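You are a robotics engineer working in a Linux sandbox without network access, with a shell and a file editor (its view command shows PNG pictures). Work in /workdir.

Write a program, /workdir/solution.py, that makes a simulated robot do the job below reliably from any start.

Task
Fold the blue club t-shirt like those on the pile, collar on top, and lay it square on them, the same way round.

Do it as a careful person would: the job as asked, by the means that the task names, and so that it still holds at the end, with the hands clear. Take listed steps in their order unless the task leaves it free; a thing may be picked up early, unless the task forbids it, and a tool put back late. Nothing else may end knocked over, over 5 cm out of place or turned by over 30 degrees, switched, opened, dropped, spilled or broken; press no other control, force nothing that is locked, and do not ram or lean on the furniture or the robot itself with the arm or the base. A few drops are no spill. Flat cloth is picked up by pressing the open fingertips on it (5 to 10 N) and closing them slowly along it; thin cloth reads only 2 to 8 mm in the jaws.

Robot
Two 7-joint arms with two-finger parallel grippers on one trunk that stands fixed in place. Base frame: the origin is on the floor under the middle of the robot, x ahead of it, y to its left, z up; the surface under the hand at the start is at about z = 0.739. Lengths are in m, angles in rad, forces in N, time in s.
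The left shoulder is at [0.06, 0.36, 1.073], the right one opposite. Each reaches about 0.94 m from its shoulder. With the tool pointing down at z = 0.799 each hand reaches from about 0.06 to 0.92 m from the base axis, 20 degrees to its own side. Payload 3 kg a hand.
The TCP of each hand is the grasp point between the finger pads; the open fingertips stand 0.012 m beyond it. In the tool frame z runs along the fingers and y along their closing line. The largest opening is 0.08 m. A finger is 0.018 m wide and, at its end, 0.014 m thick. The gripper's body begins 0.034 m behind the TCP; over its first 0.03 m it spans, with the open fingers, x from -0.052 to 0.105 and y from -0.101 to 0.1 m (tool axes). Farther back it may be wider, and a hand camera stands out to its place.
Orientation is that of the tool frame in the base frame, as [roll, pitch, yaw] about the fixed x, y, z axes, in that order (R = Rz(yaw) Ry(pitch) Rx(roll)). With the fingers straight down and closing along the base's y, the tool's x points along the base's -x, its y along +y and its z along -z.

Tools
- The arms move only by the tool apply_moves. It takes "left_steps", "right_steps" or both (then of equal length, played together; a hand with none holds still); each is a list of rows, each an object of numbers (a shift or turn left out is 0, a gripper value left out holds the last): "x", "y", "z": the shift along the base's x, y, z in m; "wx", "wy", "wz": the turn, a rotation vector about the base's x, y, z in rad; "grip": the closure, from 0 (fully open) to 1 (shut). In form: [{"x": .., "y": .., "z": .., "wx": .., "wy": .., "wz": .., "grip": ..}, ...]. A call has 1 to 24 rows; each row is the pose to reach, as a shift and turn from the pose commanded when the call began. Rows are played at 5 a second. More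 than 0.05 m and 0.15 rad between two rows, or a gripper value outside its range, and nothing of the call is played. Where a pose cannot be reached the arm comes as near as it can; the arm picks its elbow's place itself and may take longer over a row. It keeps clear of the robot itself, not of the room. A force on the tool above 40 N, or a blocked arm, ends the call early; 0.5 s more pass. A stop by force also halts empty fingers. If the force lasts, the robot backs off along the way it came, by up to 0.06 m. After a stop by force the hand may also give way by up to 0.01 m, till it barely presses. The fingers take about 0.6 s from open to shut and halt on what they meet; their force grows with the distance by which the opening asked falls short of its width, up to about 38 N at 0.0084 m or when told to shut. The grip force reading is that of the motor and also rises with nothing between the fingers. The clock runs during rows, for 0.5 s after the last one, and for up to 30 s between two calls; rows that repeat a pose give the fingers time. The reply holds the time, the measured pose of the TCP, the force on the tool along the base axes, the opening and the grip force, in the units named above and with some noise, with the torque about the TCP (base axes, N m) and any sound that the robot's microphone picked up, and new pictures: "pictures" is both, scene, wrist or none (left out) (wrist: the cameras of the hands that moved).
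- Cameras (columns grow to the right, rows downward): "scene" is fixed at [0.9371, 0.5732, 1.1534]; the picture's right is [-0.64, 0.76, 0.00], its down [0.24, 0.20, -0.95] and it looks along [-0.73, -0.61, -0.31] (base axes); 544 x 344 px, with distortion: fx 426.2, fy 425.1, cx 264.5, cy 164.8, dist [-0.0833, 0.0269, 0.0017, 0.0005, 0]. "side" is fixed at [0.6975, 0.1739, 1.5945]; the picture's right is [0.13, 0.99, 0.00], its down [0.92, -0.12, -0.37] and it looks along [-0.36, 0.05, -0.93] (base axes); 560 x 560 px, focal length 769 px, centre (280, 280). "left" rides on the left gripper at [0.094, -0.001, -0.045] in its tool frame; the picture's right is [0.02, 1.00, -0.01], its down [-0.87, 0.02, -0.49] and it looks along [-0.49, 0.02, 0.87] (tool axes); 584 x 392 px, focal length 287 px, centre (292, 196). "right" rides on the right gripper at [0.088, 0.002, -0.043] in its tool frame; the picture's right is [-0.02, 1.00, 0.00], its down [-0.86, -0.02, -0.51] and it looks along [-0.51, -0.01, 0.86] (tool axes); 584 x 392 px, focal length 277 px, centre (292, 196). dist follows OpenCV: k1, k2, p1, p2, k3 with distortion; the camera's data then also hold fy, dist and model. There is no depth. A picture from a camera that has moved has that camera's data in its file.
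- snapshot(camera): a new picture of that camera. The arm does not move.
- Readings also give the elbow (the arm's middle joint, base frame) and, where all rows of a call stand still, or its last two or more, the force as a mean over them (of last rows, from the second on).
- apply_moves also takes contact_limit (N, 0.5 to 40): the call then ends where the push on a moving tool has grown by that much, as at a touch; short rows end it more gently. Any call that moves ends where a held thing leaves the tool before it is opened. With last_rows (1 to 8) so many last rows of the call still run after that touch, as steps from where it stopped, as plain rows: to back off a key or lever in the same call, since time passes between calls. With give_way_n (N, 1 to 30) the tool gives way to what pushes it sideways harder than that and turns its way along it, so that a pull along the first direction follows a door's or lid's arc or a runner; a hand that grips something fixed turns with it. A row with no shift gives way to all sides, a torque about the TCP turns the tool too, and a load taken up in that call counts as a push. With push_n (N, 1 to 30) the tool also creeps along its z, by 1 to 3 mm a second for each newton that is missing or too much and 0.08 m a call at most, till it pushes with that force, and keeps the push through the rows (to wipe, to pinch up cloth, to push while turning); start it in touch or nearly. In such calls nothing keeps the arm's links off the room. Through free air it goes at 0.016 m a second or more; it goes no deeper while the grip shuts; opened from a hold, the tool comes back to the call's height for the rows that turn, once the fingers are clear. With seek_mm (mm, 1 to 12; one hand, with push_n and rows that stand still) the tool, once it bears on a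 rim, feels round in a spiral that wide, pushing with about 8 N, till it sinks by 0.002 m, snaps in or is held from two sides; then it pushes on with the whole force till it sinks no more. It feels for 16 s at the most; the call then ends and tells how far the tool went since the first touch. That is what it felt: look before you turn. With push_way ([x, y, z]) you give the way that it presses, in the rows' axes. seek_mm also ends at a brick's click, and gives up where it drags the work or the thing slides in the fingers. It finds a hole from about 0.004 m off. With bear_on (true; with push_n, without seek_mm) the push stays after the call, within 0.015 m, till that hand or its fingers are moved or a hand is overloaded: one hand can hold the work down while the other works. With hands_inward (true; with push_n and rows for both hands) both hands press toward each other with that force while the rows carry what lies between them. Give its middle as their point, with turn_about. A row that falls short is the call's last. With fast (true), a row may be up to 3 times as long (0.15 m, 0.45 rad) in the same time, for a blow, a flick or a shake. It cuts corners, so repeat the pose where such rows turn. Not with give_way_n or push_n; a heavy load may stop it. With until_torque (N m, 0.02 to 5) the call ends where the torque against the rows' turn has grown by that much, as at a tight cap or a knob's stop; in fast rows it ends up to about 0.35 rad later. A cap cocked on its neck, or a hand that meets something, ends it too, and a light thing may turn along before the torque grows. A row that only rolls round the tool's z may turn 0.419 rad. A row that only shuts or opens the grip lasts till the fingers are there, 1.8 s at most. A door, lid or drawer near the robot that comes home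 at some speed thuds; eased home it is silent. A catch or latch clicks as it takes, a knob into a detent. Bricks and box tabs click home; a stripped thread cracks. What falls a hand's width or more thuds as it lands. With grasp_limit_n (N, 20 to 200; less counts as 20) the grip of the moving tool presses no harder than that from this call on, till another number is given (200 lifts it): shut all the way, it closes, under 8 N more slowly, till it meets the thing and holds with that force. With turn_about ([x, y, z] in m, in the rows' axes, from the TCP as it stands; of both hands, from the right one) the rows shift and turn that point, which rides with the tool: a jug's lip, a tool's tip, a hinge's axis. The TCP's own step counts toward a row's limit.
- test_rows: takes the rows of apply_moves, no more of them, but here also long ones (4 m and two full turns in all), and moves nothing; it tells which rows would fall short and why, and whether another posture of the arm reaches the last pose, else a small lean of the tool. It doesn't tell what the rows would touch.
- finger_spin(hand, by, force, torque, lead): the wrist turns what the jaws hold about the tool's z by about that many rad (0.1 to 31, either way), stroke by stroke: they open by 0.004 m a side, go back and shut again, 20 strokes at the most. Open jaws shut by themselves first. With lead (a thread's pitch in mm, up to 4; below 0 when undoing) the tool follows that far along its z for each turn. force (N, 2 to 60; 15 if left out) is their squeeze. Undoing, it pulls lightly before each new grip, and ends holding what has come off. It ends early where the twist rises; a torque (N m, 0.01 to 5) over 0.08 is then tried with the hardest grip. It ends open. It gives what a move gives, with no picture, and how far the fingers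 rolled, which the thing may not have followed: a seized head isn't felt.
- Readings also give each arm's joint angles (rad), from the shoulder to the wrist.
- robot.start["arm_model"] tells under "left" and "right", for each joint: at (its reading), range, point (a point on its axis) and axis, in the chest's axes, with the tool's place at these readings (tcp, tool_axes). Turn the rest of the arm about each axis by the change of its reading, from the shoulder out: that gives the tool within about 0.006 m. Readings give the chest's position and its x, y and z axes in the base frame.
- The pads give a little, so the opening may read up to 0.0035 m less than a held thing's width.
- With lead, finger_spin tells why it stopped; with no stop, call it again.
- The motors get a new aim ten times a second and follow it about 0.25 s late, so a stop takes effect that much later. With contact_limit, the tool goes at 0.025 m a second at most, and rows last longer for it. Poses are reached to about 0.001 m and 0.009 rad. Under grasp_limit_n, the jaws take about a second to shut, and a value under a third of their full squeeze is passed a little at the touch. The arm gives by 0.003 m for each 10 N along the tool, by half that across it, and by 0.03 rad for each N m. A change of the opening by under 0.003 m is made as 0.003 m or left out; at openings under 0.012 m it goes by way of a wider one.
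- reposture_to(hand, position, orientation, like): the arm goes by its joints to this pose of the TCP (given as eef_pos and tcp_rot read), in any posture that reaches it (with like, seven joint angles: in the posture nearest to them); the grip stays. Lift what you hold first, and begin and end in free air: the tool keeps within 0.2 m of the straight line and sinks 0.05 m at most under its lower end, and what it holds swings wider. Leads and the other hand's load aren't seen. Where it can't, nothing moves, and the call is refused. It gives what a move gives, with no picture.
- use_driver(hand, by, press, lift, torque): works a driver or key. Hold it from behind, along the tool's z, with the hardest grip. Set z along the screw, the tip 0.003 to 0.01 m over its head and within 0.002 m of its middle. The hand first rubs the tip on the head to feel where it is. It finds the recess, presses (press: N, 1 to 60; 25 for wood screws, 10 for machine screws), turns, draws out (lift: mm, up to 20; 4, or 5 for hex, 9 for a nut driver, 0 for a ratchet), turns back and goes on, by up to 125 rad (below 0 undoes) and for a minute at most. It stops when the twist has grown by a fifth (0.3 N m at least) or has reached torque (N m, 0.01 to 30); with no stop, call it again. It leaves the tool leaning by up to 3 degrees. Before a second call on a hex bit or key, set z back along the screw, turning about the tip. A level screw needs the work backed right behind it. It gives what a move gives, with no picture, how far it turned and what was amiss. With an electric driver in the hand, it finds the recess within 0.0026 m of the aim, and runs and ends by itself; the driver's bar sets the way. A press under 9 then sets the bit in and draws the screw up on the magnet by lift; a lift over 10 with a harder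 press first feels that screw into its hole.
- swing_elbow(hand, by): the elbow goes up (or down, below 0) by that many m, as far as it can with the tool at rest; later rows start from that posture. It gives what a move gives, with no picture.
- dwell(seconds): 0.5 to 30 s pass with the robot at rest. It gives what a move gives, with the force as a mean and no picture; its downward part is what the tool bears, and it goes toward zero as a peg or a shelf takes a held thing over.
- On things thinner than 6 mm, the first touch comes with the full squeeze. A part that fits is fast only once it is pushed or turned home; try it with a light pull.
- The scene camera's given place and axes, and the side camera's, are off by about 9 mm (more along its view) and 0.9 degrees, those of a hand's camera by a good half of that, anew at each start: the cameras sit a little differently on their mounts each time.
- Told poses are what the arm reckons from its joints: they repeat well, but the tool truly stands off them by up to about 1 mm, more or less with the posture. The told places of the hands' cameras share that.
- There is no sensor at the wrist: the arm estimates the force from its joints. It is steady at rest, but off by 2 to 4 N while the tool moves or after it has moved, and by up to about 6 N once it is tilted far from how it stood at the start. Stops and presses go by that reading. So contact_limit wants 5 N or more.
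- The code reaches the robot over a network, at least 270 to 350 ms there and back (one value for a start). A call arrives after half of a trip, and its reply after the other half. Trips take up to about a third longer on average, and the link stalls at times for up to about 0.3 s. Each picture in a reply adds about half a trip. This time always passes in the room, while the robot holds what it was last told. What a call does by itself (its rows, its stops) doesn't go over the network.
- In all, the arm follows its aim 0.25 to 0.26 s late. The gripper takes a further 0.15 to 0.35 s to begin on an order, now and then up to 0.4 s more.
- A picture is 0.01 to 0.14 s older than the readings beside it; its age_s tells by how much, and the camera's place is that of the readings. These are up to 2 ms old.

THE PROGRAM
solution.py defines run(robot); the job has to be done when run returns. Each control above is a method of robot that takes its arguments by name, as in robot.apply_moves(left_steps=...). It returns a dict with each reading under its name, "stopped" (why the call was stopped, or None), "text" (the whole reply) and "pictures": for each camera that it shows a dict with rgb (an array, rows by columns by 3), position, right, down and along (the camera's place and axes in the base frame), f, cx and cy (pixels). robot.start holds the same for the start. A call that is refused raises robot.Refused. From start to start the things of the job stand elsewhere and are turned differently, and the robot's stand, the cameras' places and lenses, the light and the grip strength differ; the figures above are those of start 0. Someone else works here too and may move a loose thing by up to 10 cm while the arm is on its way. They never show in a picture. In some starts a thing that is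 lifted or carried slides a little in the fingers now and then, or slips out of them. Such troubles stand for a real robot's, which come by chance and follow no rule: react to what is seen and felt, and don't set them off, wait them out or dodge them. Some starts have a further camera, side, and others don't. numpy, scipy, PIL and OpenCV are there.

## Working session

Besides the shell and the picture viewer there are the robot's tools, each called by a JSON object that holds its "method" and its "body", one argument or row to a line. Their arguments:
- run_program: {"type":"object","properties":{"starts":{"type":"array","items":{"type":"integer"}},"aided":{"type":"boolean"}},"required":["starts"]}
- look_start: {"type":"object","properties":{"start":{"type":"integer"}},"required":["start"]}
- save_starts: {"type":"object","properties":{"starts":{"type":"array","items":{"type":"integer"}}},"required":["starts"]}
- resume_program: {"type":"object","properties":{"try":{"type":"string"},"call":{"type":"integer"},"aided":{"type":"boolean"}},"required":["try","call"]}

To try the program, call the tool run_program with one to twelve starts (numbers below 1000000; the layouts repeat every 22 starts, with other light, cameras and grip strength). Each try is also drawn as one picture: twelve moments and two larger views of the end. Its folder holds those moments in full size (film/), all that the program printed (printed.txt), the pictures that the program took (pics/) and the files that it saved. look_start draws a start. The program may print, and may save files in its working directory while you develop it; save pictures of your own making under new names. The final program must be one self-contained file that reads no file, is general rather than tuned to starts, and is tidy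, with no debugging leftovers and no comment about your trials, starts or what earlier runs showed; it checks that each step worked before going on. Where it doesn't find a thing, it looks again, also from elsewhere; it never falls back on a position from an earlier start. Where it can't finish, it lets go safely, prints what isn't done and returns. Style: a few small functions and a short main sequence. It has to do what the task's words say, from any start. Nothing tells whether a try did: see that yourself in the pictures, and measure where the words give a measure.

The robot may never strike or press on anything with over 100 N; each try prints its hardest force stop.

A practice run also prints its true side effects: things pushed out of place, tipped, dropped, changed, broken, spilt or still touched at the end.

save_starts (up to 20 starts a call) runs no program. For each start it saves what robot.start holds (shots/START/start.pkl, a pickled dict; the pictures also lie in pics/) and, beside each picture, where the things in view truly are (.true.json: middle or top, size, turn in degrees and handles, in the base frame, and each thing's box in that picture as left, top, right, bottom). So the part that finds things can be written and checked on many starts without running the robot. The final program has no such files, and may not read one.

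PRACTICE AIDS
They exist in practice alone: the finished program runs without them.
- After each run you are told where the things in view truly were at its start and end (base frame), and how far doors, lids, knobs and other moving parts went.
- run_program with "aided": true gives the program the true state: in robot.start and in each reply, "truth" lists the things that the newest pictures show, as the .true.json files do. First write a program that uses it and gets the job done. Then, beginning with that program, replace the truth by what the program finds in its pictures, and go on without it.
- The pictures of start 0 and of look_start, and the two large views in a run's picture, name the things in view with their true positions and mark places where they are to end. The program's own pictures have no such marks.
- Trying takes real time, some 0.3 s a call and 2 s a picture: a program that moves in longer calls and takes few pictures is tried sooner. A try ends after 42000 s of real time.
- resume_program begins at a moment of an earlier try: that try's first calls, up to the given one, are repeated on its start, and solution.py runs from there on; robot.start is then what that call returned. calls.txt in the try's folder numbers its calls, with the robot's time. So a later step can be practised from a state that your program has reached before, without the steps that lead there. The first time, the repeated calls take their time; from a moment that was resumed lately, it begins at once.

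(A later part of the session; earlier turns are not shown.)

```bash
cd /workdir; mkdir -p v; python3 - <<'E'
import pickle, numpy as np, cv2
from PIL import Image
for part in range(3):
    rows=[]
    for i in range(part*9,min(26,part*9+9)):
        s=pickle.load(open(f'shots/{i}/start.pkl','rb'))
        ims=[]
        for k in ['scene','side','left','right']:
            im=s['pictures'][k]['rgb']
            h=200; w=int(im.shape[1]*h/im.shape[0])
            im=cv2.resize(im,(w,h),interpolation=cv2.INTER_AREA)
            pad=np.zeros((h,360,3),np.uint8); pad[:,:min(w,360)]=im[:,:360]
            cv2.putText(pad,f'{i} {k}',(3,15),0,0.5,(255,255,0),1)
            ims.append(pad)
        rows.append(np.hstack(ims))
        print(i,[(k,s['pictures'][k]['rgb'].shape[:2],s['pictures'][k]['f'],s['pictures'][k]['position'].round(2).tolist(), 'dist' in s['pictures'][k]) for k in ['scene','side','left','right']])
    Image.fromarray(np.vstack(rows)).save(f'v/all{part}.png')
E
```

```text
0 [('scene', (344, 544), 426.2, [0.94, 0.57, 1.15], True), ('side', (560, 560), 769.3, [0.7, 0.17, 1.59], False), ('left', (392, 584), 286.7, [0.37, 0.34, 1.15], False), ('right', (392, 584), 277.3, [0.39, -0.06, 1.06], False)]
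1 [('scene', (344, 544), 422.0, [0.18, -0.84, 1.14], True), ('side', (560, 560), 769.3, [0.2, -0.07, 1.67], False), ('left', (392, 584), 343.8, [0.42, 0.12, 1.05], False), ('right', (392, 584), 282.9, [0.46, -0.42, 1.12], False)]
2 [('scene', (344, 544), 439.4, [1.1, -0.29, 1.04], True), ('side', (560, 560), 769.3, [0.24, 0.02, 1.58], False), ('left', (392, 584), 311.0, [0.43, 0.21, 1.06], False), ('right', (392, 584), 337.3, [0.39, -0.23, 1.1], False)]
3 [('scene', (344, 544), 422.0, [1.15, 0.2, 1.2], True), ('side', (560, 560), 769.3, [0.29, -0.14, 1.59], False), ('left', (392, 584), 327.3, [0.49, 0.22, 1.13], False), ('right', (392, 584), 331.7, [0.47, -0.22, 1.05], False)]
4 [('scene', (344, 544), 434.8, [1.12, 0.15, 1.14], True), ('side', (560, 560), 769.3, [0.28, 0.04, 1.63], False), ('left', (392, 584), 340.5, [0.41, 0.24, 1.13], False), ('right', (392, 584), 329.0, [0.46, -0.23, 1.08], False)]
5 [('scene', (344, 544), 439.1, [1.64, -0.52, 1.16], True), ('side', (560, 560), 613.2, [0.92, 0.03, 1.66], False), ('left', (392, 584), 293.0, [0.53, 0.25, 1.05], False), ('right', (392, 584), 333.5, [0.45, -0.28, 1.11], False)]
6 [('scene', (344, 544), 413.7, [1.34, -0.36, 1.1], True), ('side', (560, 560), 769.3, [0.71, 0.01, 1.72], False), ('left', (392, 584), 332.9, [0.52, 0.29, 1.13], False), ('right', (392, 584), 325.3, [0.53, -0.32, 1.11], False)]
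7 [('scene', (344, 544), 443.5, [0.04, 0.51, 1.18], True), ('side', (560, 560), 769.3, [0.6, 0.02, 1.65], False), ('left', (392, 584), 318.4, [0.52, 0.28, 1.07], False), ('right', (392, 584), 294.1, [0.41, -0.21, 1.11], False)]
8 [('scene', (344, 544), 429.3, [0.98, 0.39, 1.16], True), ('side', (560, 560), 769.3, [0.19, 0.13, 1.56], False), ('left', (392, 584), 312.8, [0.37, 0.3, 1.09], False), ('right', (392, 584), 312.7, [0.39, -0.07, 1.05], False)]
9 [('scene', (344, 544), 439.1, [1.03, -0.25, 1.11], True), ('side', (560, 560), 769.3, [0.26, 0.05, 1.65], False), ('left', (392, 584), 335.8, [0.42, 0.37, 1.11], False), ('right', (392, 584), 344.2, [0.44, -0.14, 1.04], False)]
10 [('scene', (344, 544), 422.0, [1.25, 0.12, 1.13], True), ('side', (560, 560), 769.3, [0.75, -0.05, 1.64], False), ('left', (392, 584), 338.5, [0.44, 0.29, 1.08], False), ('right', (392, 584), 337.9, [0.46, -0.23, 1.1], False)]
11 [('scene', (344, 544), 426.2, [1.28, 0.37, 1.24], True), ('side', (560, 560), 769.3, [0.81, -0.13, 1.66], False), ('left', (392, 584), 311.4, [0.52, 0.3, 1.08], False), ('right', (392, 584), 339.8, [0.53, -0.19, 1.05], False)]
12 [('scene', (344, 544), 434.8, [1.12, -0.22, 1.22], True), ('side', (560, 560), 769.3, [0.75, 0.06, 1.61], False), ('left', (392, 584), 290.8, [0.45, 0.22, 1.15], False), ('right', (392, 584), 327.8, [0.44, -0.22, 1.12], False)]
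13 [('scene', (344, 544), 434.8, [1.09, -0.27, 1.22], True), ('side', (560, 560), 769.3, [0.2, 0.1, 1.6], False), ('left', (392, 584), 320.0, [0.49, 0.2, 1.07], False), ('right', (392, 584), 296.4, [0.55, -0.22, 1.07], False)]
14 [('scene', (344, 544), 417.8, [1.11, -0.27, 1.14], True), ('side', (560, 560), 769.3, [0.5, 0.23, 1.65], False), ('left', (392, 584), 345.0, [0.4, 0.33, 1.06], False), ('right', (392, 584), 333.0, [0.57, -0.16, 1.07], False)]
15 [('scene', (344, 544), 430.5, [1.09, -0.16, 1.23], True), ('side', (560, 560), 769.3, [0.33, -0.03, 1.66], False), ('left', (392, 584), 296.9, [0.4, 0.18, 1.13], False), ('right', (392, 584), 300.3, [0.48, -0.28, 1.09], False)]
16 [('scene', (344, 544), 434.8, [1.08, 0.29, 1.06], True), ('side', (560, 560), 769.3, [0.55, 0.11, 1.6], False), ('left', (392, 584), 285.9, [0.42, 0.34, 1.06], False), ('right', (392, 584), 281.2, [0.32, -0.03, 1.12], False)]
17 [('scene', (344, 544), 448.0, [1.2, 0.07, 1.19], True), ('side', (560, 560), 769.3, [0.5, -0.1, 1.66], False), ('left', (392, 584), 286.1, [0.45, 0.39, 1.12], False), ('right', (392, 584), 281.6, [0.52, -0.12, 1.09], False)]
18 [('scene', (344, 544), 430.5, [0.43, -0.77, 1.06], True), ('side', (560, 560), 732.1, [0.24, -0.1, 1.68], False), ('left', (392, 584), 328.5, [0.57, 0.2, 1.16], False), ('right', (392, 584), 305.9, [0.46, -0.24, 1.11], False)]
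19 [('scene', (344, 544), 422.0, [0.26, 0.59, 1.11], True), ('side', (560, 560), 608.6, [0.96, 0.02, 1.63], False), ('left', (392, 584), 308.7, [0.56, 0.27, 1.15], False), ('right', (392, 584), 348.0, [0.54, -0.21, 1.1], False)]
20 [('scene', (344, 544), 426.2, [0.13, 0.52, 1.13], True), ('side', (560, 560), 769.3, [0.48, -0.11, 1.62], False), ('left', (392, 584), 335.9, [0.49, 0.2, 1.11], False), ('right', (392, 584), 310.4, [0.39, -0.23, 1.11], False)]
21 [('scene', (344, 544), 422.0, [1.3, -0.41, 1.15], True), ('side', (560, 560), 769.3, [1.69, 0.23, 1.23], False), ('left', (392, 584), 347.5, [0.59, 0.19, 1.08], False), ('right', (392, 584), 333.0, [0.49, -0.32, 1.11], False)]
22 [('scene', (344, 544), 434.8, [1.18, 0.16, 1.22], True), ('side', (560, 560), 769.3, [0.27, 0.17, 1.65], False), ('left', (392, 584), 335.0, [0.43, 0.36, 1.06], False), ('right', (392, 584), 286.1, [0.56, -0.15, 1.11], False)]
23 [('scene', (344, 544), 422.0, [0.86, 0.62, 1.11], True), ('side', (560, 560), 769.3, [0.76, 0.17, 1.6], False), ('left', (392, 584), 300.2, [0.5, 0.2, 1.14], False), ('right', (392, 584), 296.4, [0.42, -0.19, 1.09], False)]
24 [('scene', (344, 544), 434.8, [1.24, 0.25, 1.12], True), ('side', (560, 560), 769.3, [0.77, -0.23, 1.62], False), ('left', (392, 584), 282.8, [0.41, 0.19, 1.11], False), ('right', (392, 584), 346.3, [0.52, -0.29, 1.12], False)]
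25 [('scene', (344, 544), 413.7, [0.39, 0.74, 1.2], True), ('side', (560, 560), 769.3, [0.35, 0.16, 1.7], False), ('left', (392, 584), 274.6, [0.53, 0.29, 1.11], False), ('right', (392, 584), 322.4, [0.54, -0.28, 1.16], False)]
```

View /workdir/v/all0.png

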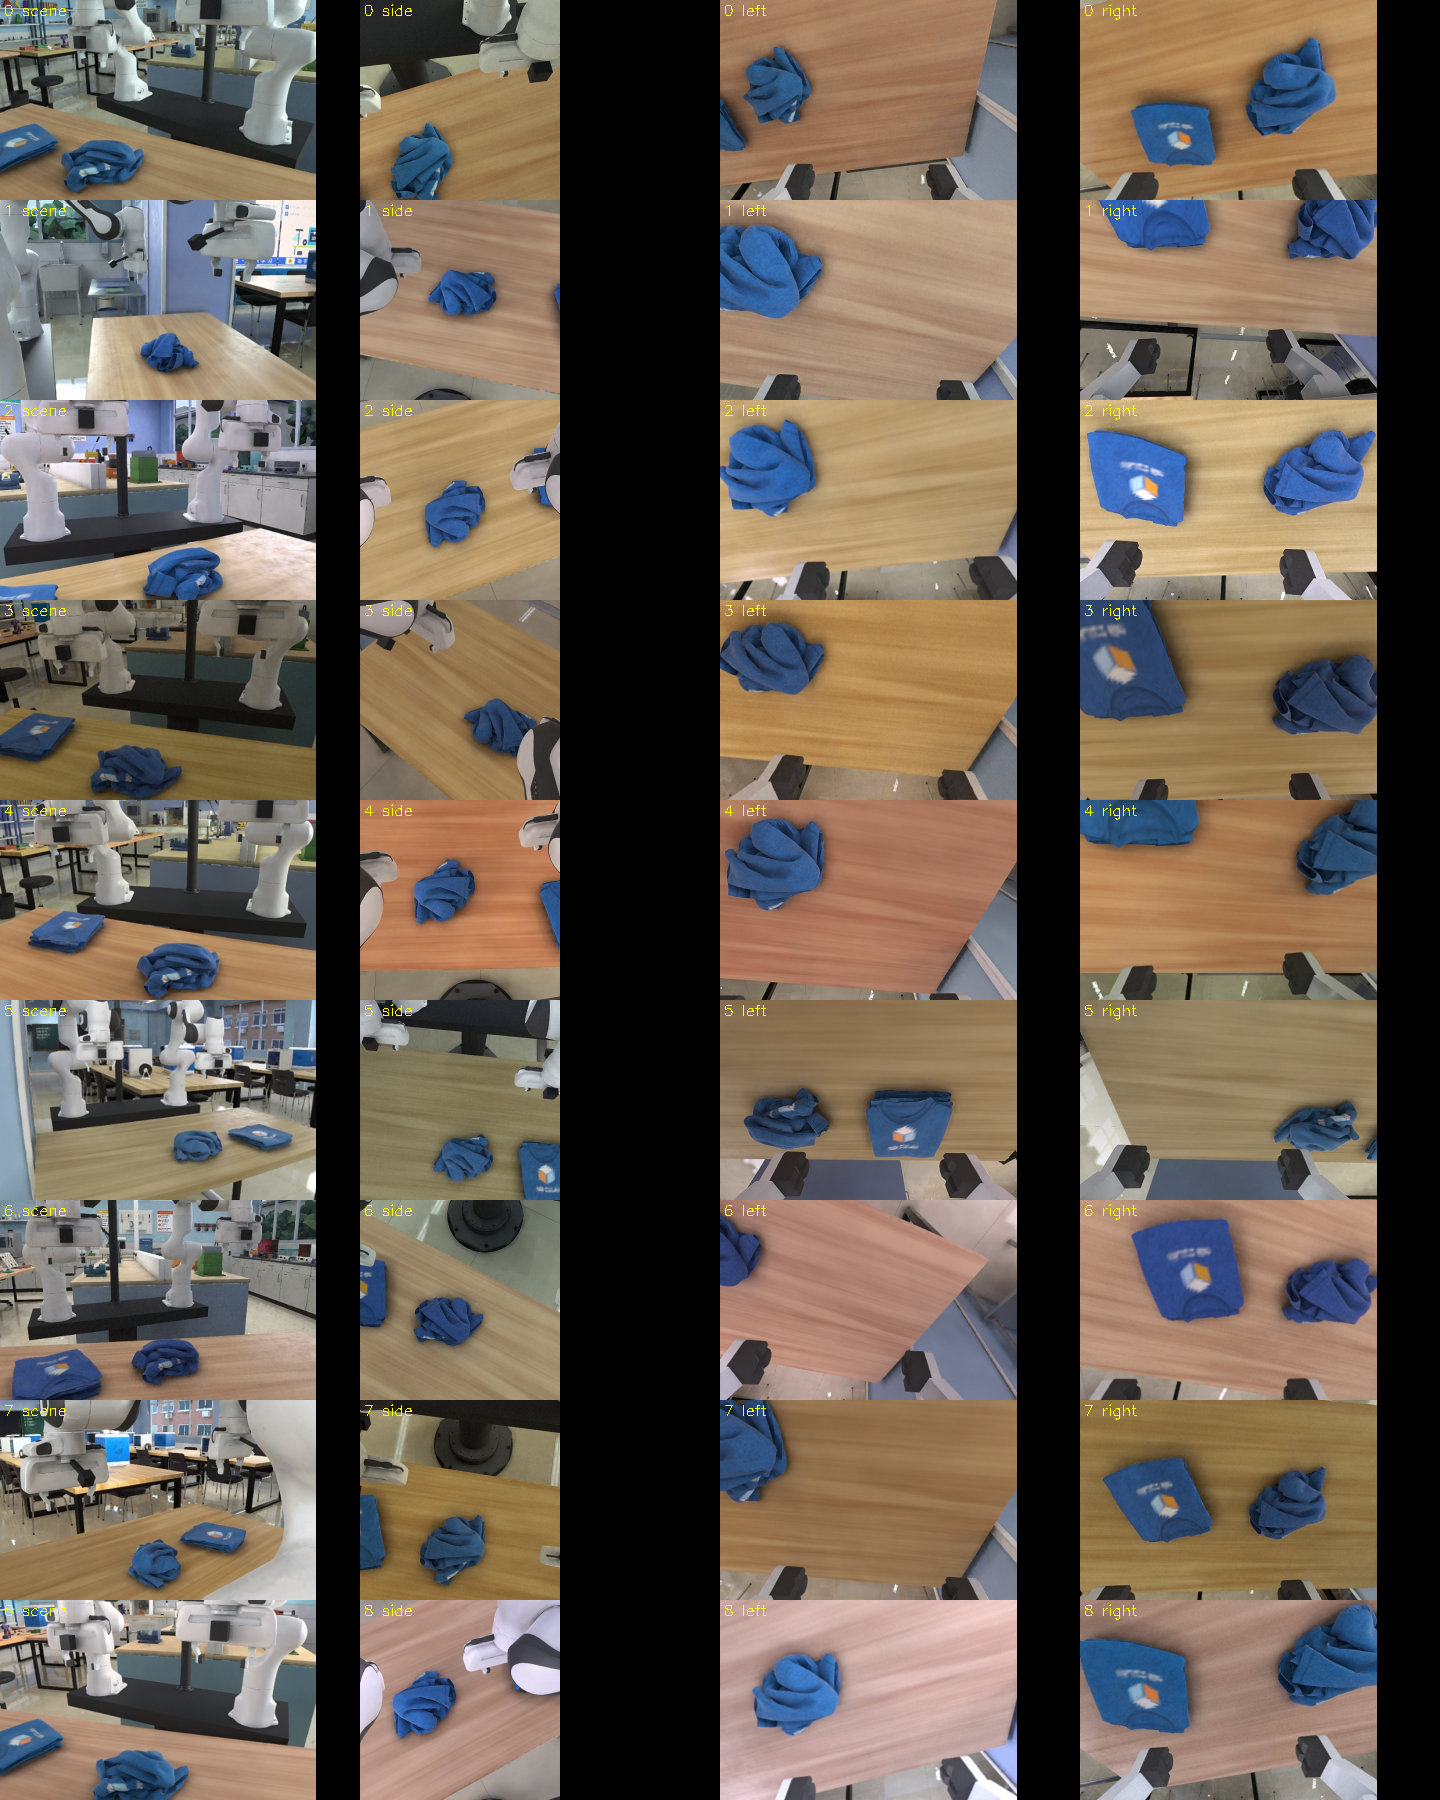

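View /workdir/v/all1.png

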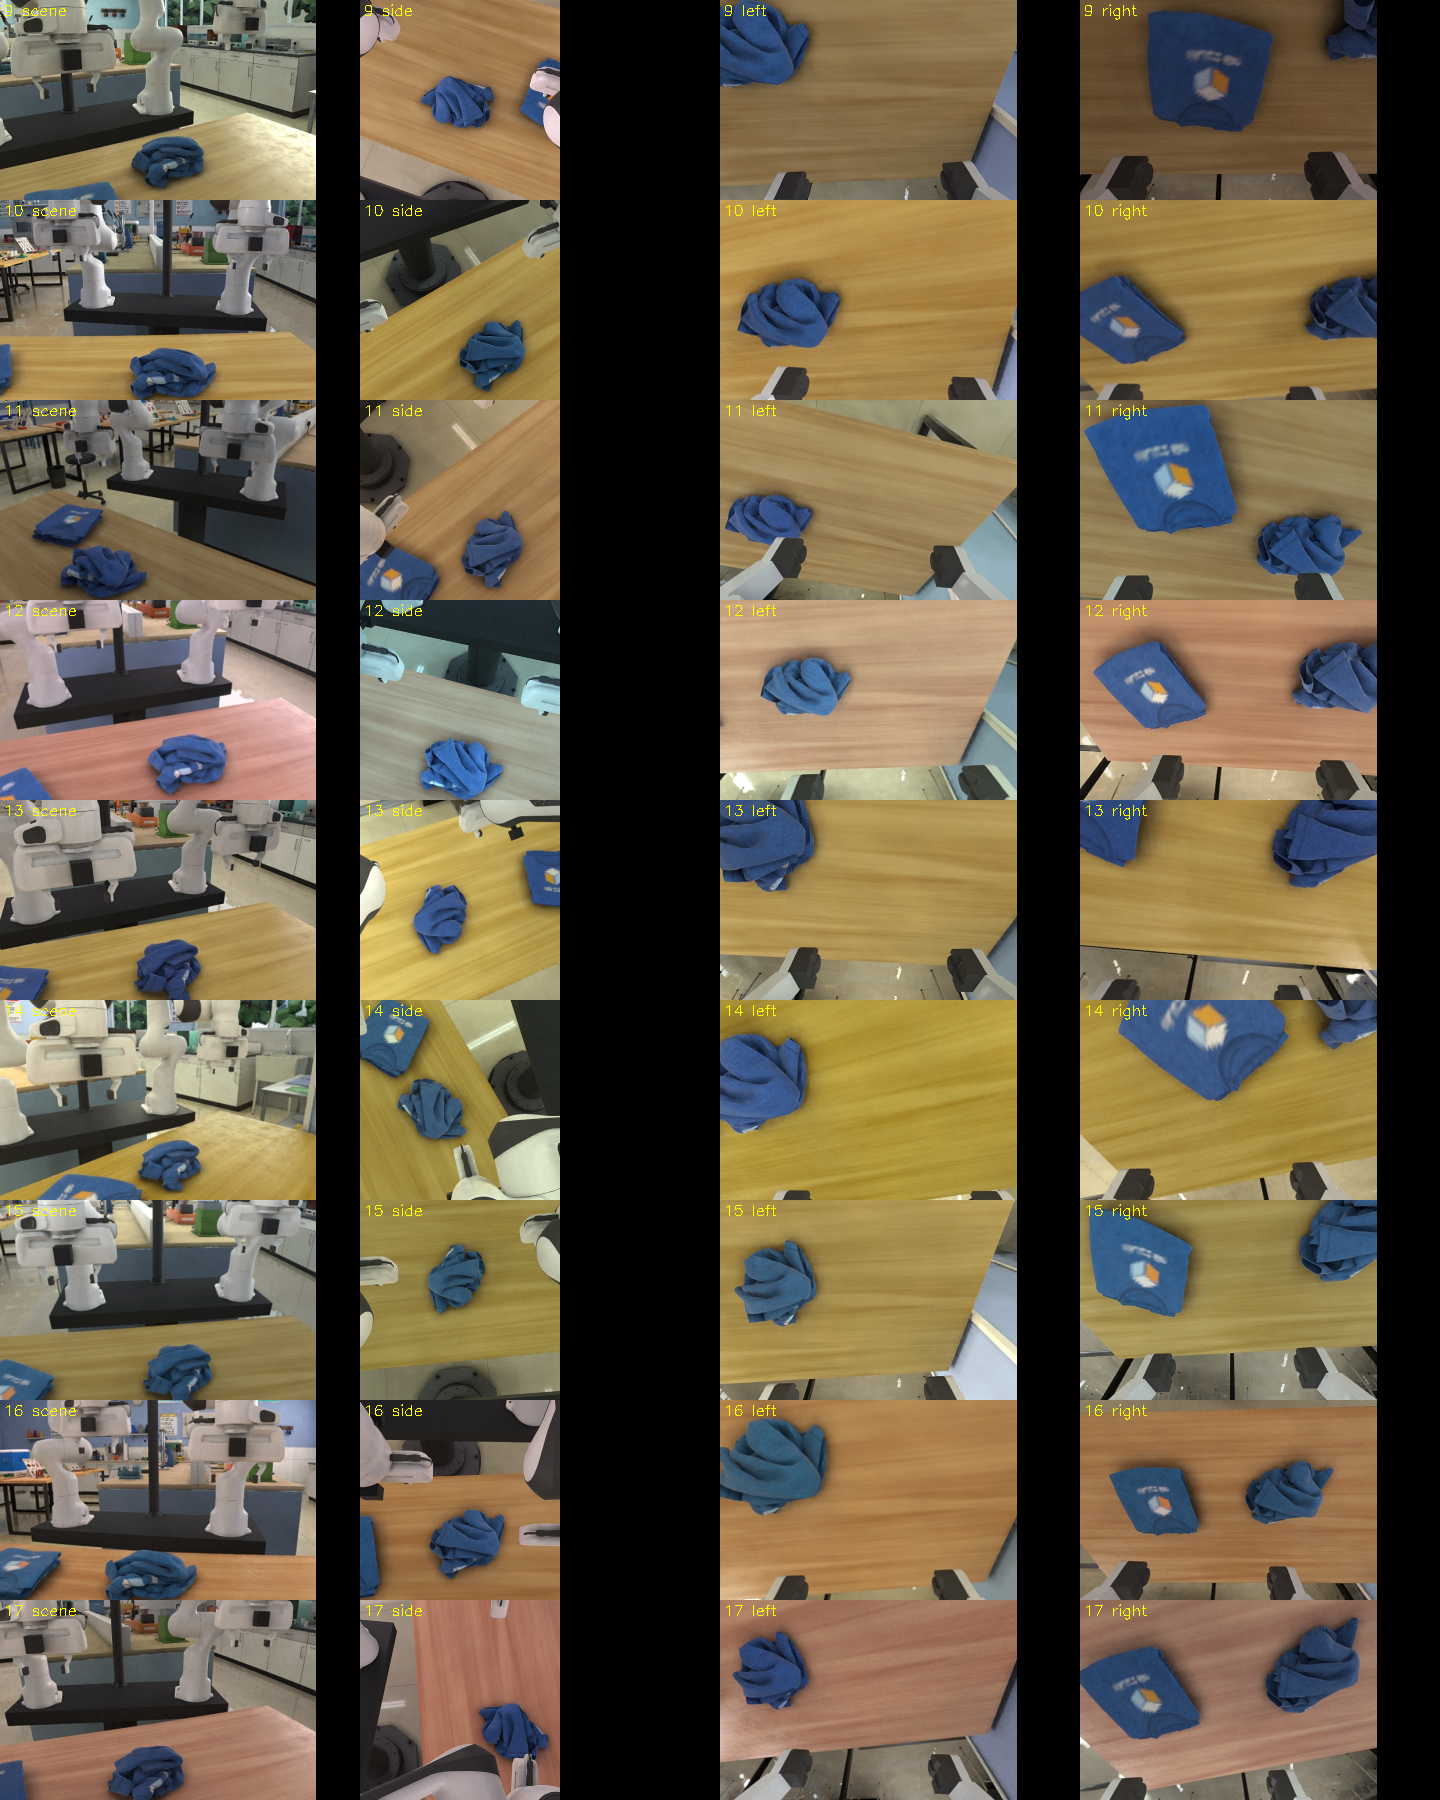

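View /workdir/v/all2.png

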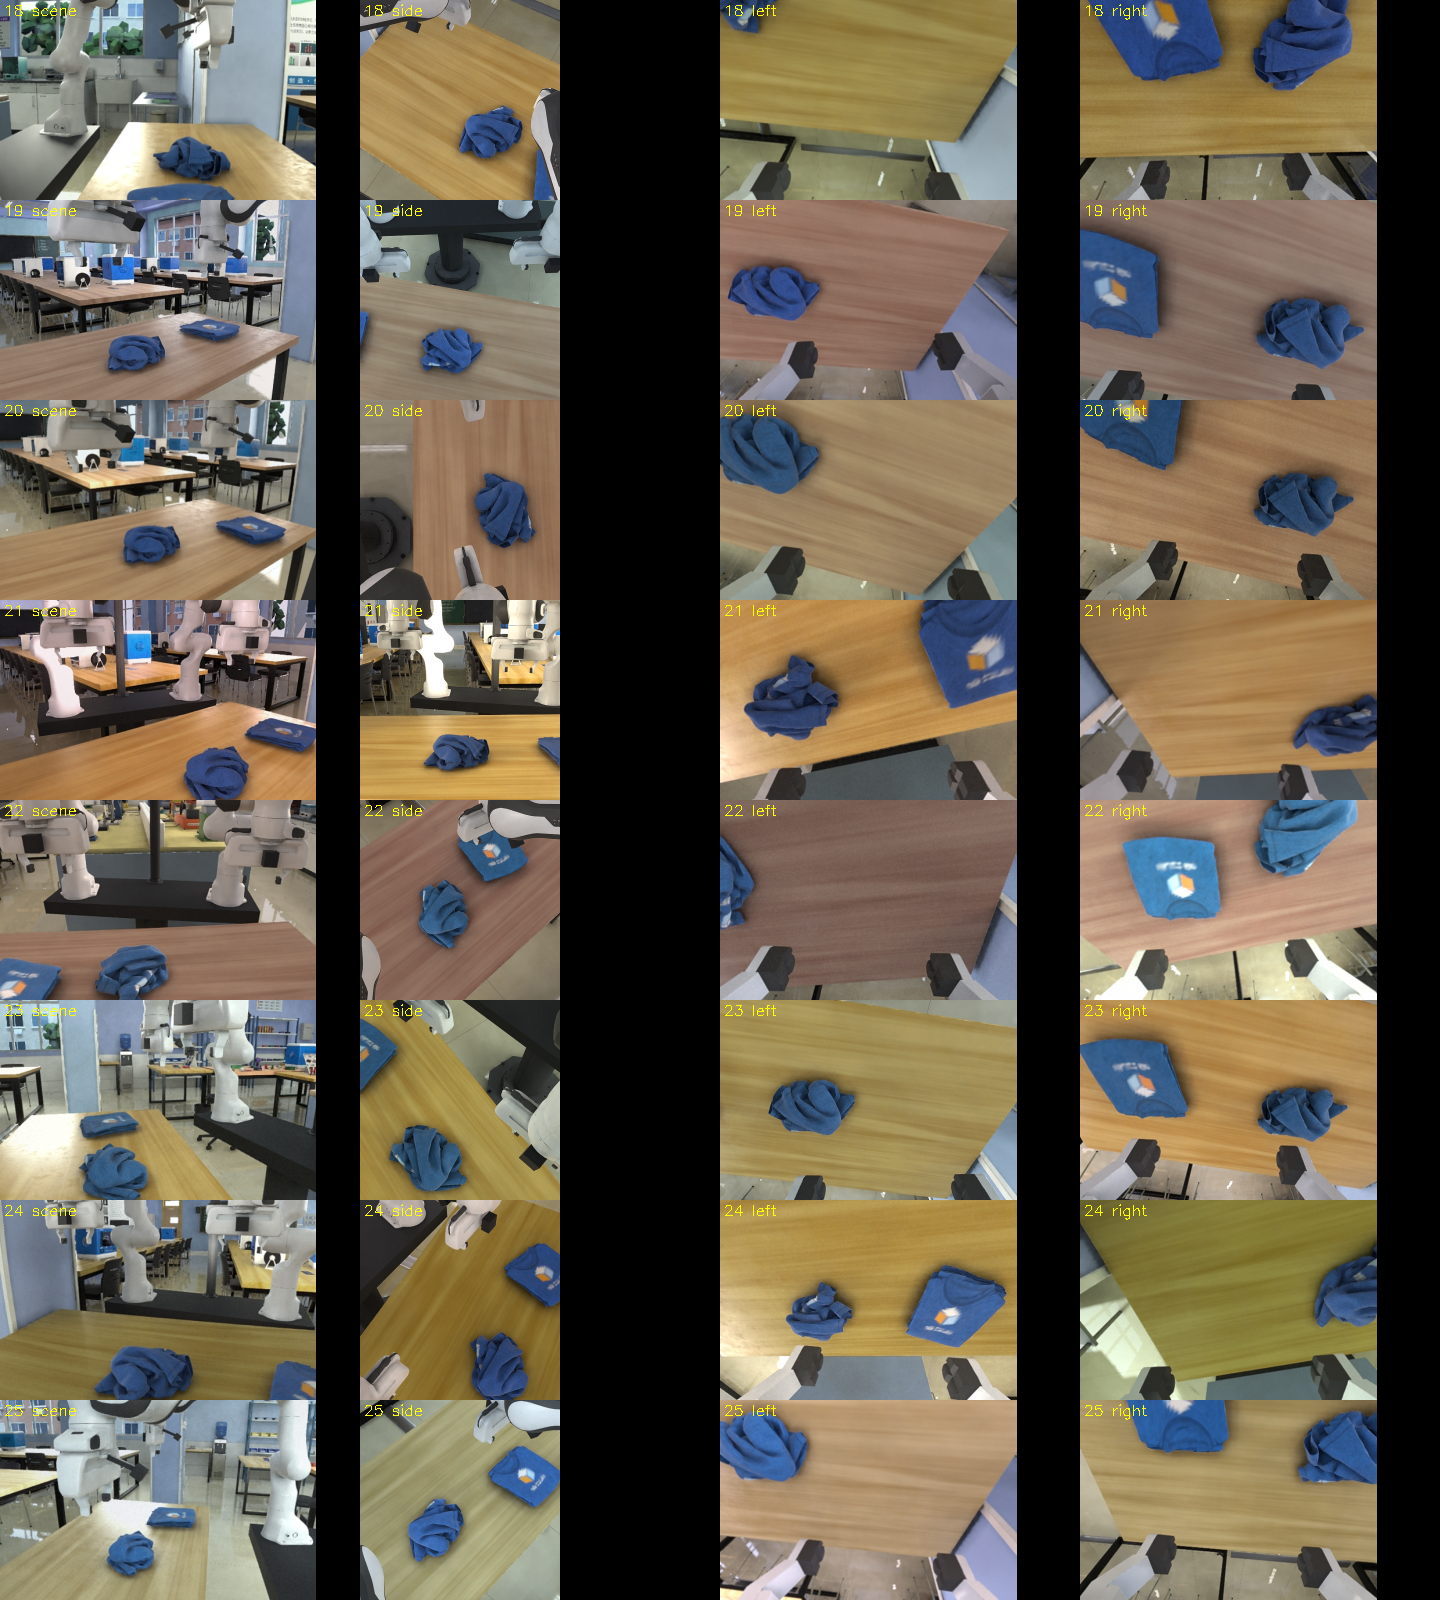

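```bash
mkdir -p /workdir/dev && cd /workdir && cat > dev/base0.py <<'E'
import time, pickle
import numpy as np, cv2
from scipy.spatial.transform import Rotation as Rot

DOWN = np.diag([-1.0, 1.0, -1.0])

def tool(yaw=0.0, pitch=0.0, roll=0.0):
    return Rot.from_euler('xyz', [roll, pitch, yaw]).as_matrix() @ DOWN

class Rig:
    def __init__(s, robot):
        s.robot = robot; s.now = robot.start; s.n = 0; s.t0=time.time()
    def pos(s, h): return np.array(s.now[h + '_eef_pos'], float)
    def rot(s, h): return Rot.from_euler('xyz', s.now[h + '_tcp_rot']).as_matrix()
    def call(s, **kw):
        s.now = s.robot.apply_moves(**kw)
        if s.now['stopped']: print('stopped', s.now['stopped'])
        return s.now
    def go(s, step=0.048, turn=0.14, **kw):
        goals = {h: kw.pop(h) for h in ('left', 'right') if h in kw}
        for _ in range(5):
            d = {}; n = 1
            for h, g in goals.items():
                p, R = g[0], g[1]
                dp = np.zeros(3) if p is None else np.array(p) - s.pos(h)
                w = np.zeros(3) if R is None else Rot.from_matrix(R @ s.rot(h).T).as_rotvec()
                d[h] = (dp, w); n = max(n, int(np.ceil(max(np.linalg.norm(dp) / step, np.linalg.norm(w) / turn))))
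            rows = {}
            for h, (dp, w) in d.items():
                rows[h + '_steps'] = [dict(zip(('x', 'y', 'z', 'wx', 'wy', 'wz'), map(float, np.r_[dp, w] * (i + 1) / n))) for i in range(min(n, 24))]
                if len(goals[h]) > 2:
                    for r in rows[h + '_steps']: r['grip'] = goals[h][2]
            r = s.call(**rows, **kw)
            if n <= 24 or r['stopped']: break
        return r
    def snap(s, cam, tag=''):
        r = s.robot.snapshot(camera=cam)
        p = r['pictures'][cam]
        pickle.dump((p, r.get('truth')), open(f'snap{s.n:03d}_{cam}{tag}.pkl', 'wb')); s.n += 1
        s.truth = r.get('truth')
        return p
    def log(s, tag):
        n = s.now
        print(tag, 't', n['t'], 'wall', round(time.time()-s.t0,1), *[(h[0], np.round(n[h+'_eef_pos'],3).tolist(), n[h+'_force'], n[h+'_width'], n[h+'_grasp_force']) for h in ('left','right')])
E
cat > dev/e1.py <<'E'
def run(robot):
    g = Rig(robot)
    print(robot.start.get('truth'))
    g.go(left=([0.55,0.25,1.3], tool(0,0.5)), right=([0.55,-0.25,1.3], tool(0,0.5))); g.log('up')
    g.snap('left'); g.snap('right'); g.log('snap')
    print(g.now['text'])
    g.go(right=([0.75,-0.22,0.98], tool(0,0.5))); g.snap('right'); g.log('pile')
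    g.go(right=([0.55,-0.22,0.85], tool(0,-0.5))); g.snap('right'); g.log('pile')
    g.go(right=([0.45,-0.35,1.0], tool(0,0)), left=([0.63,0.08,1.0], tool(0,0.5))); g.snap('left'); g.log('heap')
    g.go(left=([0.66,0.105,0.82], tool(0,0), 0.3)); g.log('over')
    g.go(left=([0.66,0.105,0.77], tool(0,0))); g.log('over')
    g.go(left=([0.66,0.105,0.735], tool(0,0)), contact_limit=6, step=0.005); g.log('touch'); print(g.now['text'])
    g.call(left_steps=[dict(grip=x) for x in np.linspace(0.4,1,7).tolist()+[1,1]], push_n=6); g.log('pinch'); print(g.now['text'])
    g.snap('left')
    g.go(left=([0.6,0.1,1.4], tool(0,0)), right=([0.5,-0.35,1.1], tool(np.pi/2*0.8,-1.0))); g.log('lift')
    g.snap('right'); print(g.truth); g.snap('scene'); g.snap('left'); g.log('end')
E
cat dev/base0.py dev/e1.py > solution.py
```

```text
(no output)
```

{"method": "run_program", "body": {
  "starts": [0],
  "aided": true
}}

```text
start 0: the program ran to its end; ended at 34 s after 18 calls; force stops 0; side effects: club tee is still touched; picture: runs/003_start0/film.png
truly, at the start (base frame, m): blue club t-shirt middle [0.573, 0.074, 0.769], its own corners (two of the hem, then the upper outer ends) [[0.498, 0.045, 0.741], [0.581, 0.044, 0.744], [0.613, -0.003, 0.74], [0.476, 0.114, 0.74]], the middle of its top edge [0.668, 0.111, 0.748], 18% lying open; folded club t-shirt middle [0.701, -0.213, 0.77], turned -92.0 degrees; folded club t-shirt middle [0.711, -0.225, 0.749], turned -94.0 degrees
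truly, at the end (base frame, m): blue club t-shirt middle [0.578, 0.1, 1.184], its own corners (two of the hem, then the upper outer ends) [[0.565, 0.088, 0.954], [0.542, 0.102, 0.979], [0.631, 0.041, 1.154], [0.604, 0.165, 1.114]], the middle of its top edge [0.607, 0.103, 1.363], 9% lying open; folded club t-shirt middle [0.701, -0.213, 0.77], turned -92.0 degrees; folded club t-shirt middle [0.711, -0.225, 0.749], turned -94.0 degrees
t_tcp_rot: [-3.138, 0.003, -3.138]
right_force: [-0.1, -0.4, -1.1]
right_torque: [0.0, -0.04, -0.04]
right_width: 0.08
right_grasp_force: 0.1
right_joint angles: [0.665, -0.468, -0.646, 2.658, -0.36, 0.897, 0.3]
right_elbow: [0.025, -0.4511, 1.3852]
left joints allow a turn about the tool's z of: [4.538, -2.094]
chest position: [-0.0002, 0.0, 1.0728]
chest axes: [[1.0, 0.0, 0.0001], [0.0, 1.0, 0.0], [-0.0001, 0.0, 1.0]]
stopped in row 5 (left hand): the force on the tool changed by as much as was asked; the commanded pose now lies on the row's line, as far along as the tool got
pinch t 27.7 wall 126.5 ('l', [0.661, 0.104, 0.76], [-2.0, -2.5, 5.9], 0.0083, 5.5) ('r', [0.451, -0.35, 1.0], [-0.1, -0.4, -1.2], 0.08, 0.0)
t: 27.7
left_eef_pos: [0.6607, 0.1039, 0.7598]
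left_tcp_rot: [-3.14, 0.002, 3.14]
left_force: [-2.0, -2.5, 5.9]
left_mean force: [-1.55, -2.47, 5.57]
left_torque: [0.03, -0.05, 0.07]
left_width: 0.0083
left_grasp_force: 5.5
left_joint angles: [0.344, 0.785, 0.061, 1.765, -0.073, 0.593, 0.447]
left_elbow: [0.3232, 0.2601, 1.2381]
right_eef_pos: [0.4506, -0.3496, 0.9997]
right_tcp_rot: [-3.138, 0.003, -3.138]
right_force: [-0.1, -0.4, -1.2]
right_mean force: [-0.05, -0.42, -1.16]
right_torque: [0.0, -0.03, -0.04]
right_width: 0.08
right_grasp_force: 0.0
right_joint angles: [0.665, -0.468, -0.646, 2.658, -0.36, 0.897, 0.3]
right_elbow: [0.025, -0.4511, 1.3852]
left joints allow a turn about the tool's z of: [4.538, -2.094]
chest position: [-0.0003, -0.0001, 1.0728]
chest axes: [[1.0, 0.0, 0.0002], [0.0, 1.0, 0.0001], [-0.0002, -0.0001, 1.0]]
lift t 32.5 wall 168.6 ('l', [0.6, 0.102, 1.373], [0.4, -1.4, -0.4], 0.004, 31.7) ('r', [0.5, -0.35, 1.099], [1.0, -1.7, -2.1], 0.08, 0.0)
[{'name': 'blue club t-shirt', 'centre': [0.577, 0.1, 1.184], 'corners': [[0.619, 0.159, 1.198], [0.508, 0.18, 1.016], [0.555, 0.014, 1.205], [0.624, 0.028, 1.148]], 'top_z': 1.373, 'own_corners': [[0.564, 0.088, 0.954], [0.541, 0.101, 0.979], [0.631, 0.041, 1.155], [0.603, 0.163, 1.114]], 'lies_open': 0.09, 'neck': [0.607, 0.103, 1.364]}, {'name': 'folded club t-shirt', 'centre': [0.701, -0.213, 0.77], 'size': [0.215, 0.244, 0.021], 'yaw': -92.0, 'tilt': 0, 'foot_top_z': [0.76, 0.78]}, {'name': 'folded club t-shirt', 'centre': [0.711, -0.225, 0.749], 'size': [0.215, 0.244, 0.021], 'yaw': -94.0, 'tilt': 0, 'foot_top_z': [0.737, 0.761]}]
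end t 32.5 wall 176.2 ('l', [0.6, 0.102, 1.373], [0.4, -1.4, -0.4], 0.004, 31.7) ('r', [0.5, -0.35, 1.099], [1.0, -1.7, -2.1], 0.08, 0.0)
```

```bash
cd /workdir; ls
```

```text
dev
pics
runs
shots
solution.py
start0
v
```

```bash
cd /workdir; ls -R runs; cat runs/003_start0/calls.txt; grep wall runs/003_start0/printed.txt
```

```text
runs:
003_start0

runs/003_start0:
calls.txt
film
film.png
pics
printed.txt
snap000_left.pkl
snap001_right.pkl
snap002_right.pkl
snap003_right.pkl
snap004_left.pkl
snap005_left.pkl
snap006_right.pkl
snap007_scene.pkl
snap008_left.pkl
solution.py

runs/003_start0/film:
00_0s.png
01_7s.png
02_7s.png
03_14s.png
04_20s.png
05_20s.png
06_28s.png
07_28s.png
08_33s.png
09_33s.png
10_33s.png
11_34s.png

runs/003_start0/pics:
000_left.json
000_left.png
000_right.json
000_right.png
000_scene.json
000_scene.png
000_side.json
000_side.png
002_left.json
002_left.png
003_right.json
003_right.png
006_right.json
006_right.png
008_right.json
008_right.png
011_left.json
011_left.png
018_left.json
018_left.png
020_right.json
020_right.png
022_scene.json
022_scene.png
023_left.json
023_left.png
1 3.0 s apply_moves
2 3.4 s snapshot
3 3.8 s snapshot
4 6.6 s apply_moves
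5 6.9 s snapshot
6 10.1 s apply_moves
7 10.4 s snapshot
8 13.8 s apply_moves
9 14.2 s snapshot
10 16.8 s apply_moves
11 18.0 s apply_moves
12 19.7 s apply_moves
13 27.7 s apply_moves
14 28.1 s snapshot
15 32.5 s apply_moves
16 32.8 s snapshot
17 33.2 s snapshot
18 33.7 s snapshot
up t 3.0 wall 1.6 ('l', [0.55, 0.25, 1.3], [1.2, -1.6, 0.8], 0.08, 0.0) ('r', [0.549, -0.25, 1.3], [-0.9, -1.6, -0.9], 0.08, 0.1)
snap t 3.0 wall 2.8 ('l', [0.55, 0.25, 1.3], [1.2, -1.6, 0.8], 0.08, 0.0) ('r', [0.549, -0.25, 1.3], [-0.9, -1.6, -0.9], 0.08, 0.1)
pile t 6.6 wall 5.2 ('l', [0.55, 0.25, 1.3], [2.5, -0.3, 0.4], 0.08, 0.1) ('r', [0.726, -0.224, 1.018], [-0.1, -0.6, -1.0], 0.08, 0.0)
pile t 10.1 wall 7.6 ('l', [0.55, 0.249, 1.3], [0.7, -2.0, 0.6], 0.08, 0.0) ('r', [0.549, -0.22, 0.851], [1.6, -1.0, -0.6], 0.08, 0.1)
heap t 13.8 wall 10.2 ('l', [0.63, 0.082, 1.0], [-0.6, -0.3, -0.2], 0.08, 0.1) ('r', [0.451, -0.35, 0.999], [0.3, 0.5, -1.1], 0.08, 0.0)
over t 16.8 wall 11.4 ('l', [0.66, 0.104, 0.82], [-0.7, -2.4, 1.2], 0.056, 0.0) ('r', [0.451, -0.35, 1.0], [0.6, 0.1, -1.5], 0.08, 0.0)
over t 18.0 wall 15.5 ('l', [0.66, 0.105, 0.77], [-0.5, -1.1, 1.9], 0.056, 0.0) ('r', [0.451, -0.35, 1.0], [-0.1, -0.3, -1.1], 0.08, 0.1)
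touch t 19.7 wall 31.1 ('l', [0.661, 0.105, 0.761], [0.4, -1.8, 3.9], 0.056, 0.0) ('r', [0.451, -0.35, 1.0], [-0.1, -0.4, -1.1], 0.08, 0.1)
pinch t 27.7 wall 126.5 ('l', [0.661, 0.104, 0.76], [-2.0, -2.5, 5.9], 0.0083, 5.5) ('r', [0.451, -0.35, 1.0], [-0.1, -0.4, -1.2], 0.08, 0.0)
lift t 32.5 wall 168.6 ('l', [0.6, 0.102, 1.373], [0.4, -1.4, -0.4], 0.004, 31.7) ('r', [0.5, -0.35, 1.099], [1.0, -1.7, -2.1], 0.08, 0.0)
end t 32.5 wall 176.2 ('l', [0.6, 0.102, 1.373], [0.4, -1.4, -0.4], 0.004, 31.7) ('r', [0.5, -0.35, 1.099], [1.0, -1.7, -2.1], 0.08, 0.0)
```

View /workdir/runs/003_start0/film.png

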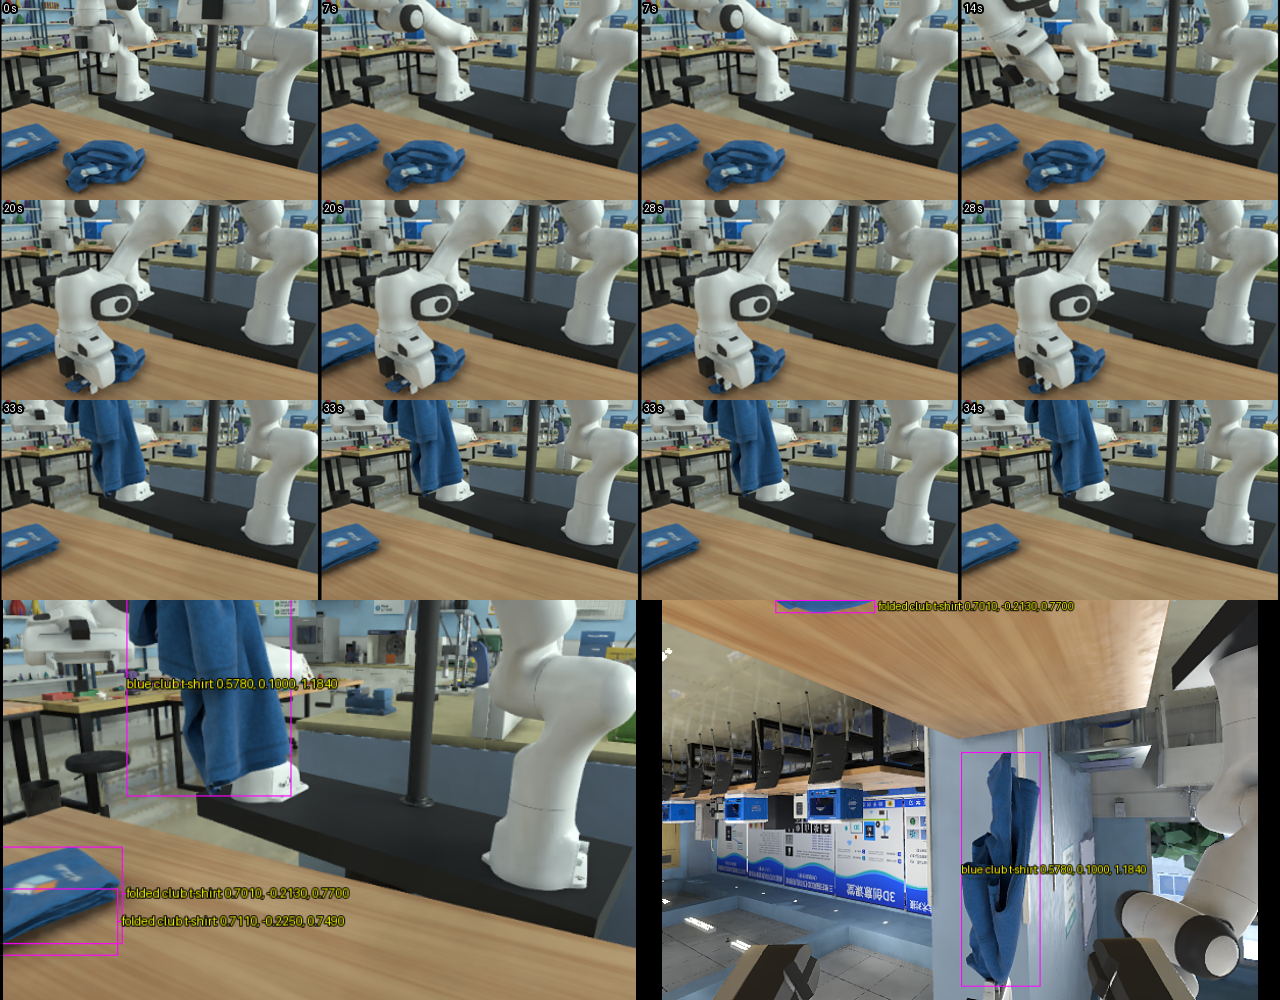

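```bash
cd /workdir; cat > dev/mont.py <<'E'
import sys, numpy as np, cv2
def mont(ims, out, cols=2, w=None, labels=None):
    ims=[cv2.imread(i) if isinstance(i,str) else i for i in ims]
    if w: ims=[cv2.resize(i,(w,int(i.shape[0]*w/i.shape[1])),interpolation=cv2.INTER_CUBIC if w>i.shape[1] else cv2.INTER_AREA) for i in ims]
    H=max(i.shape[0] for i in ims); W=max(i.shape[1] for i in ims)
    rows=(len(ims)+cols-1)//cols
    o=np.zeros((rows*H,cols*W,3),np.uint8)
    for k,i in enumerate(ims):
        i=i.copy()
        if labels: cv2.putText(i,str(labels[k]),(3,14),0,0.5,(0,255,255),1)
        o[k//cols*H:k//cols*H+i.shape[0],k%cols*W:k%cols*W+i.shape[1]]=i
    cv2.imwrite(out,o)
if __name__=='__main__':
    mont(sys.argv[4:],sys.argv[1],int(sys.argv[2]),int(sys.argv[3]),[a.split('/')[-1] for a in sys.argv[4:]])
E
P=runs/003_start0/pics; python3 dev/mont.py v/m.png 2 800 $P/002_left.png $P/003_right.png $P/006_right.png $P/008_right.png $P/011_left.png $P/018_left.png
```

```text
(no output)
```

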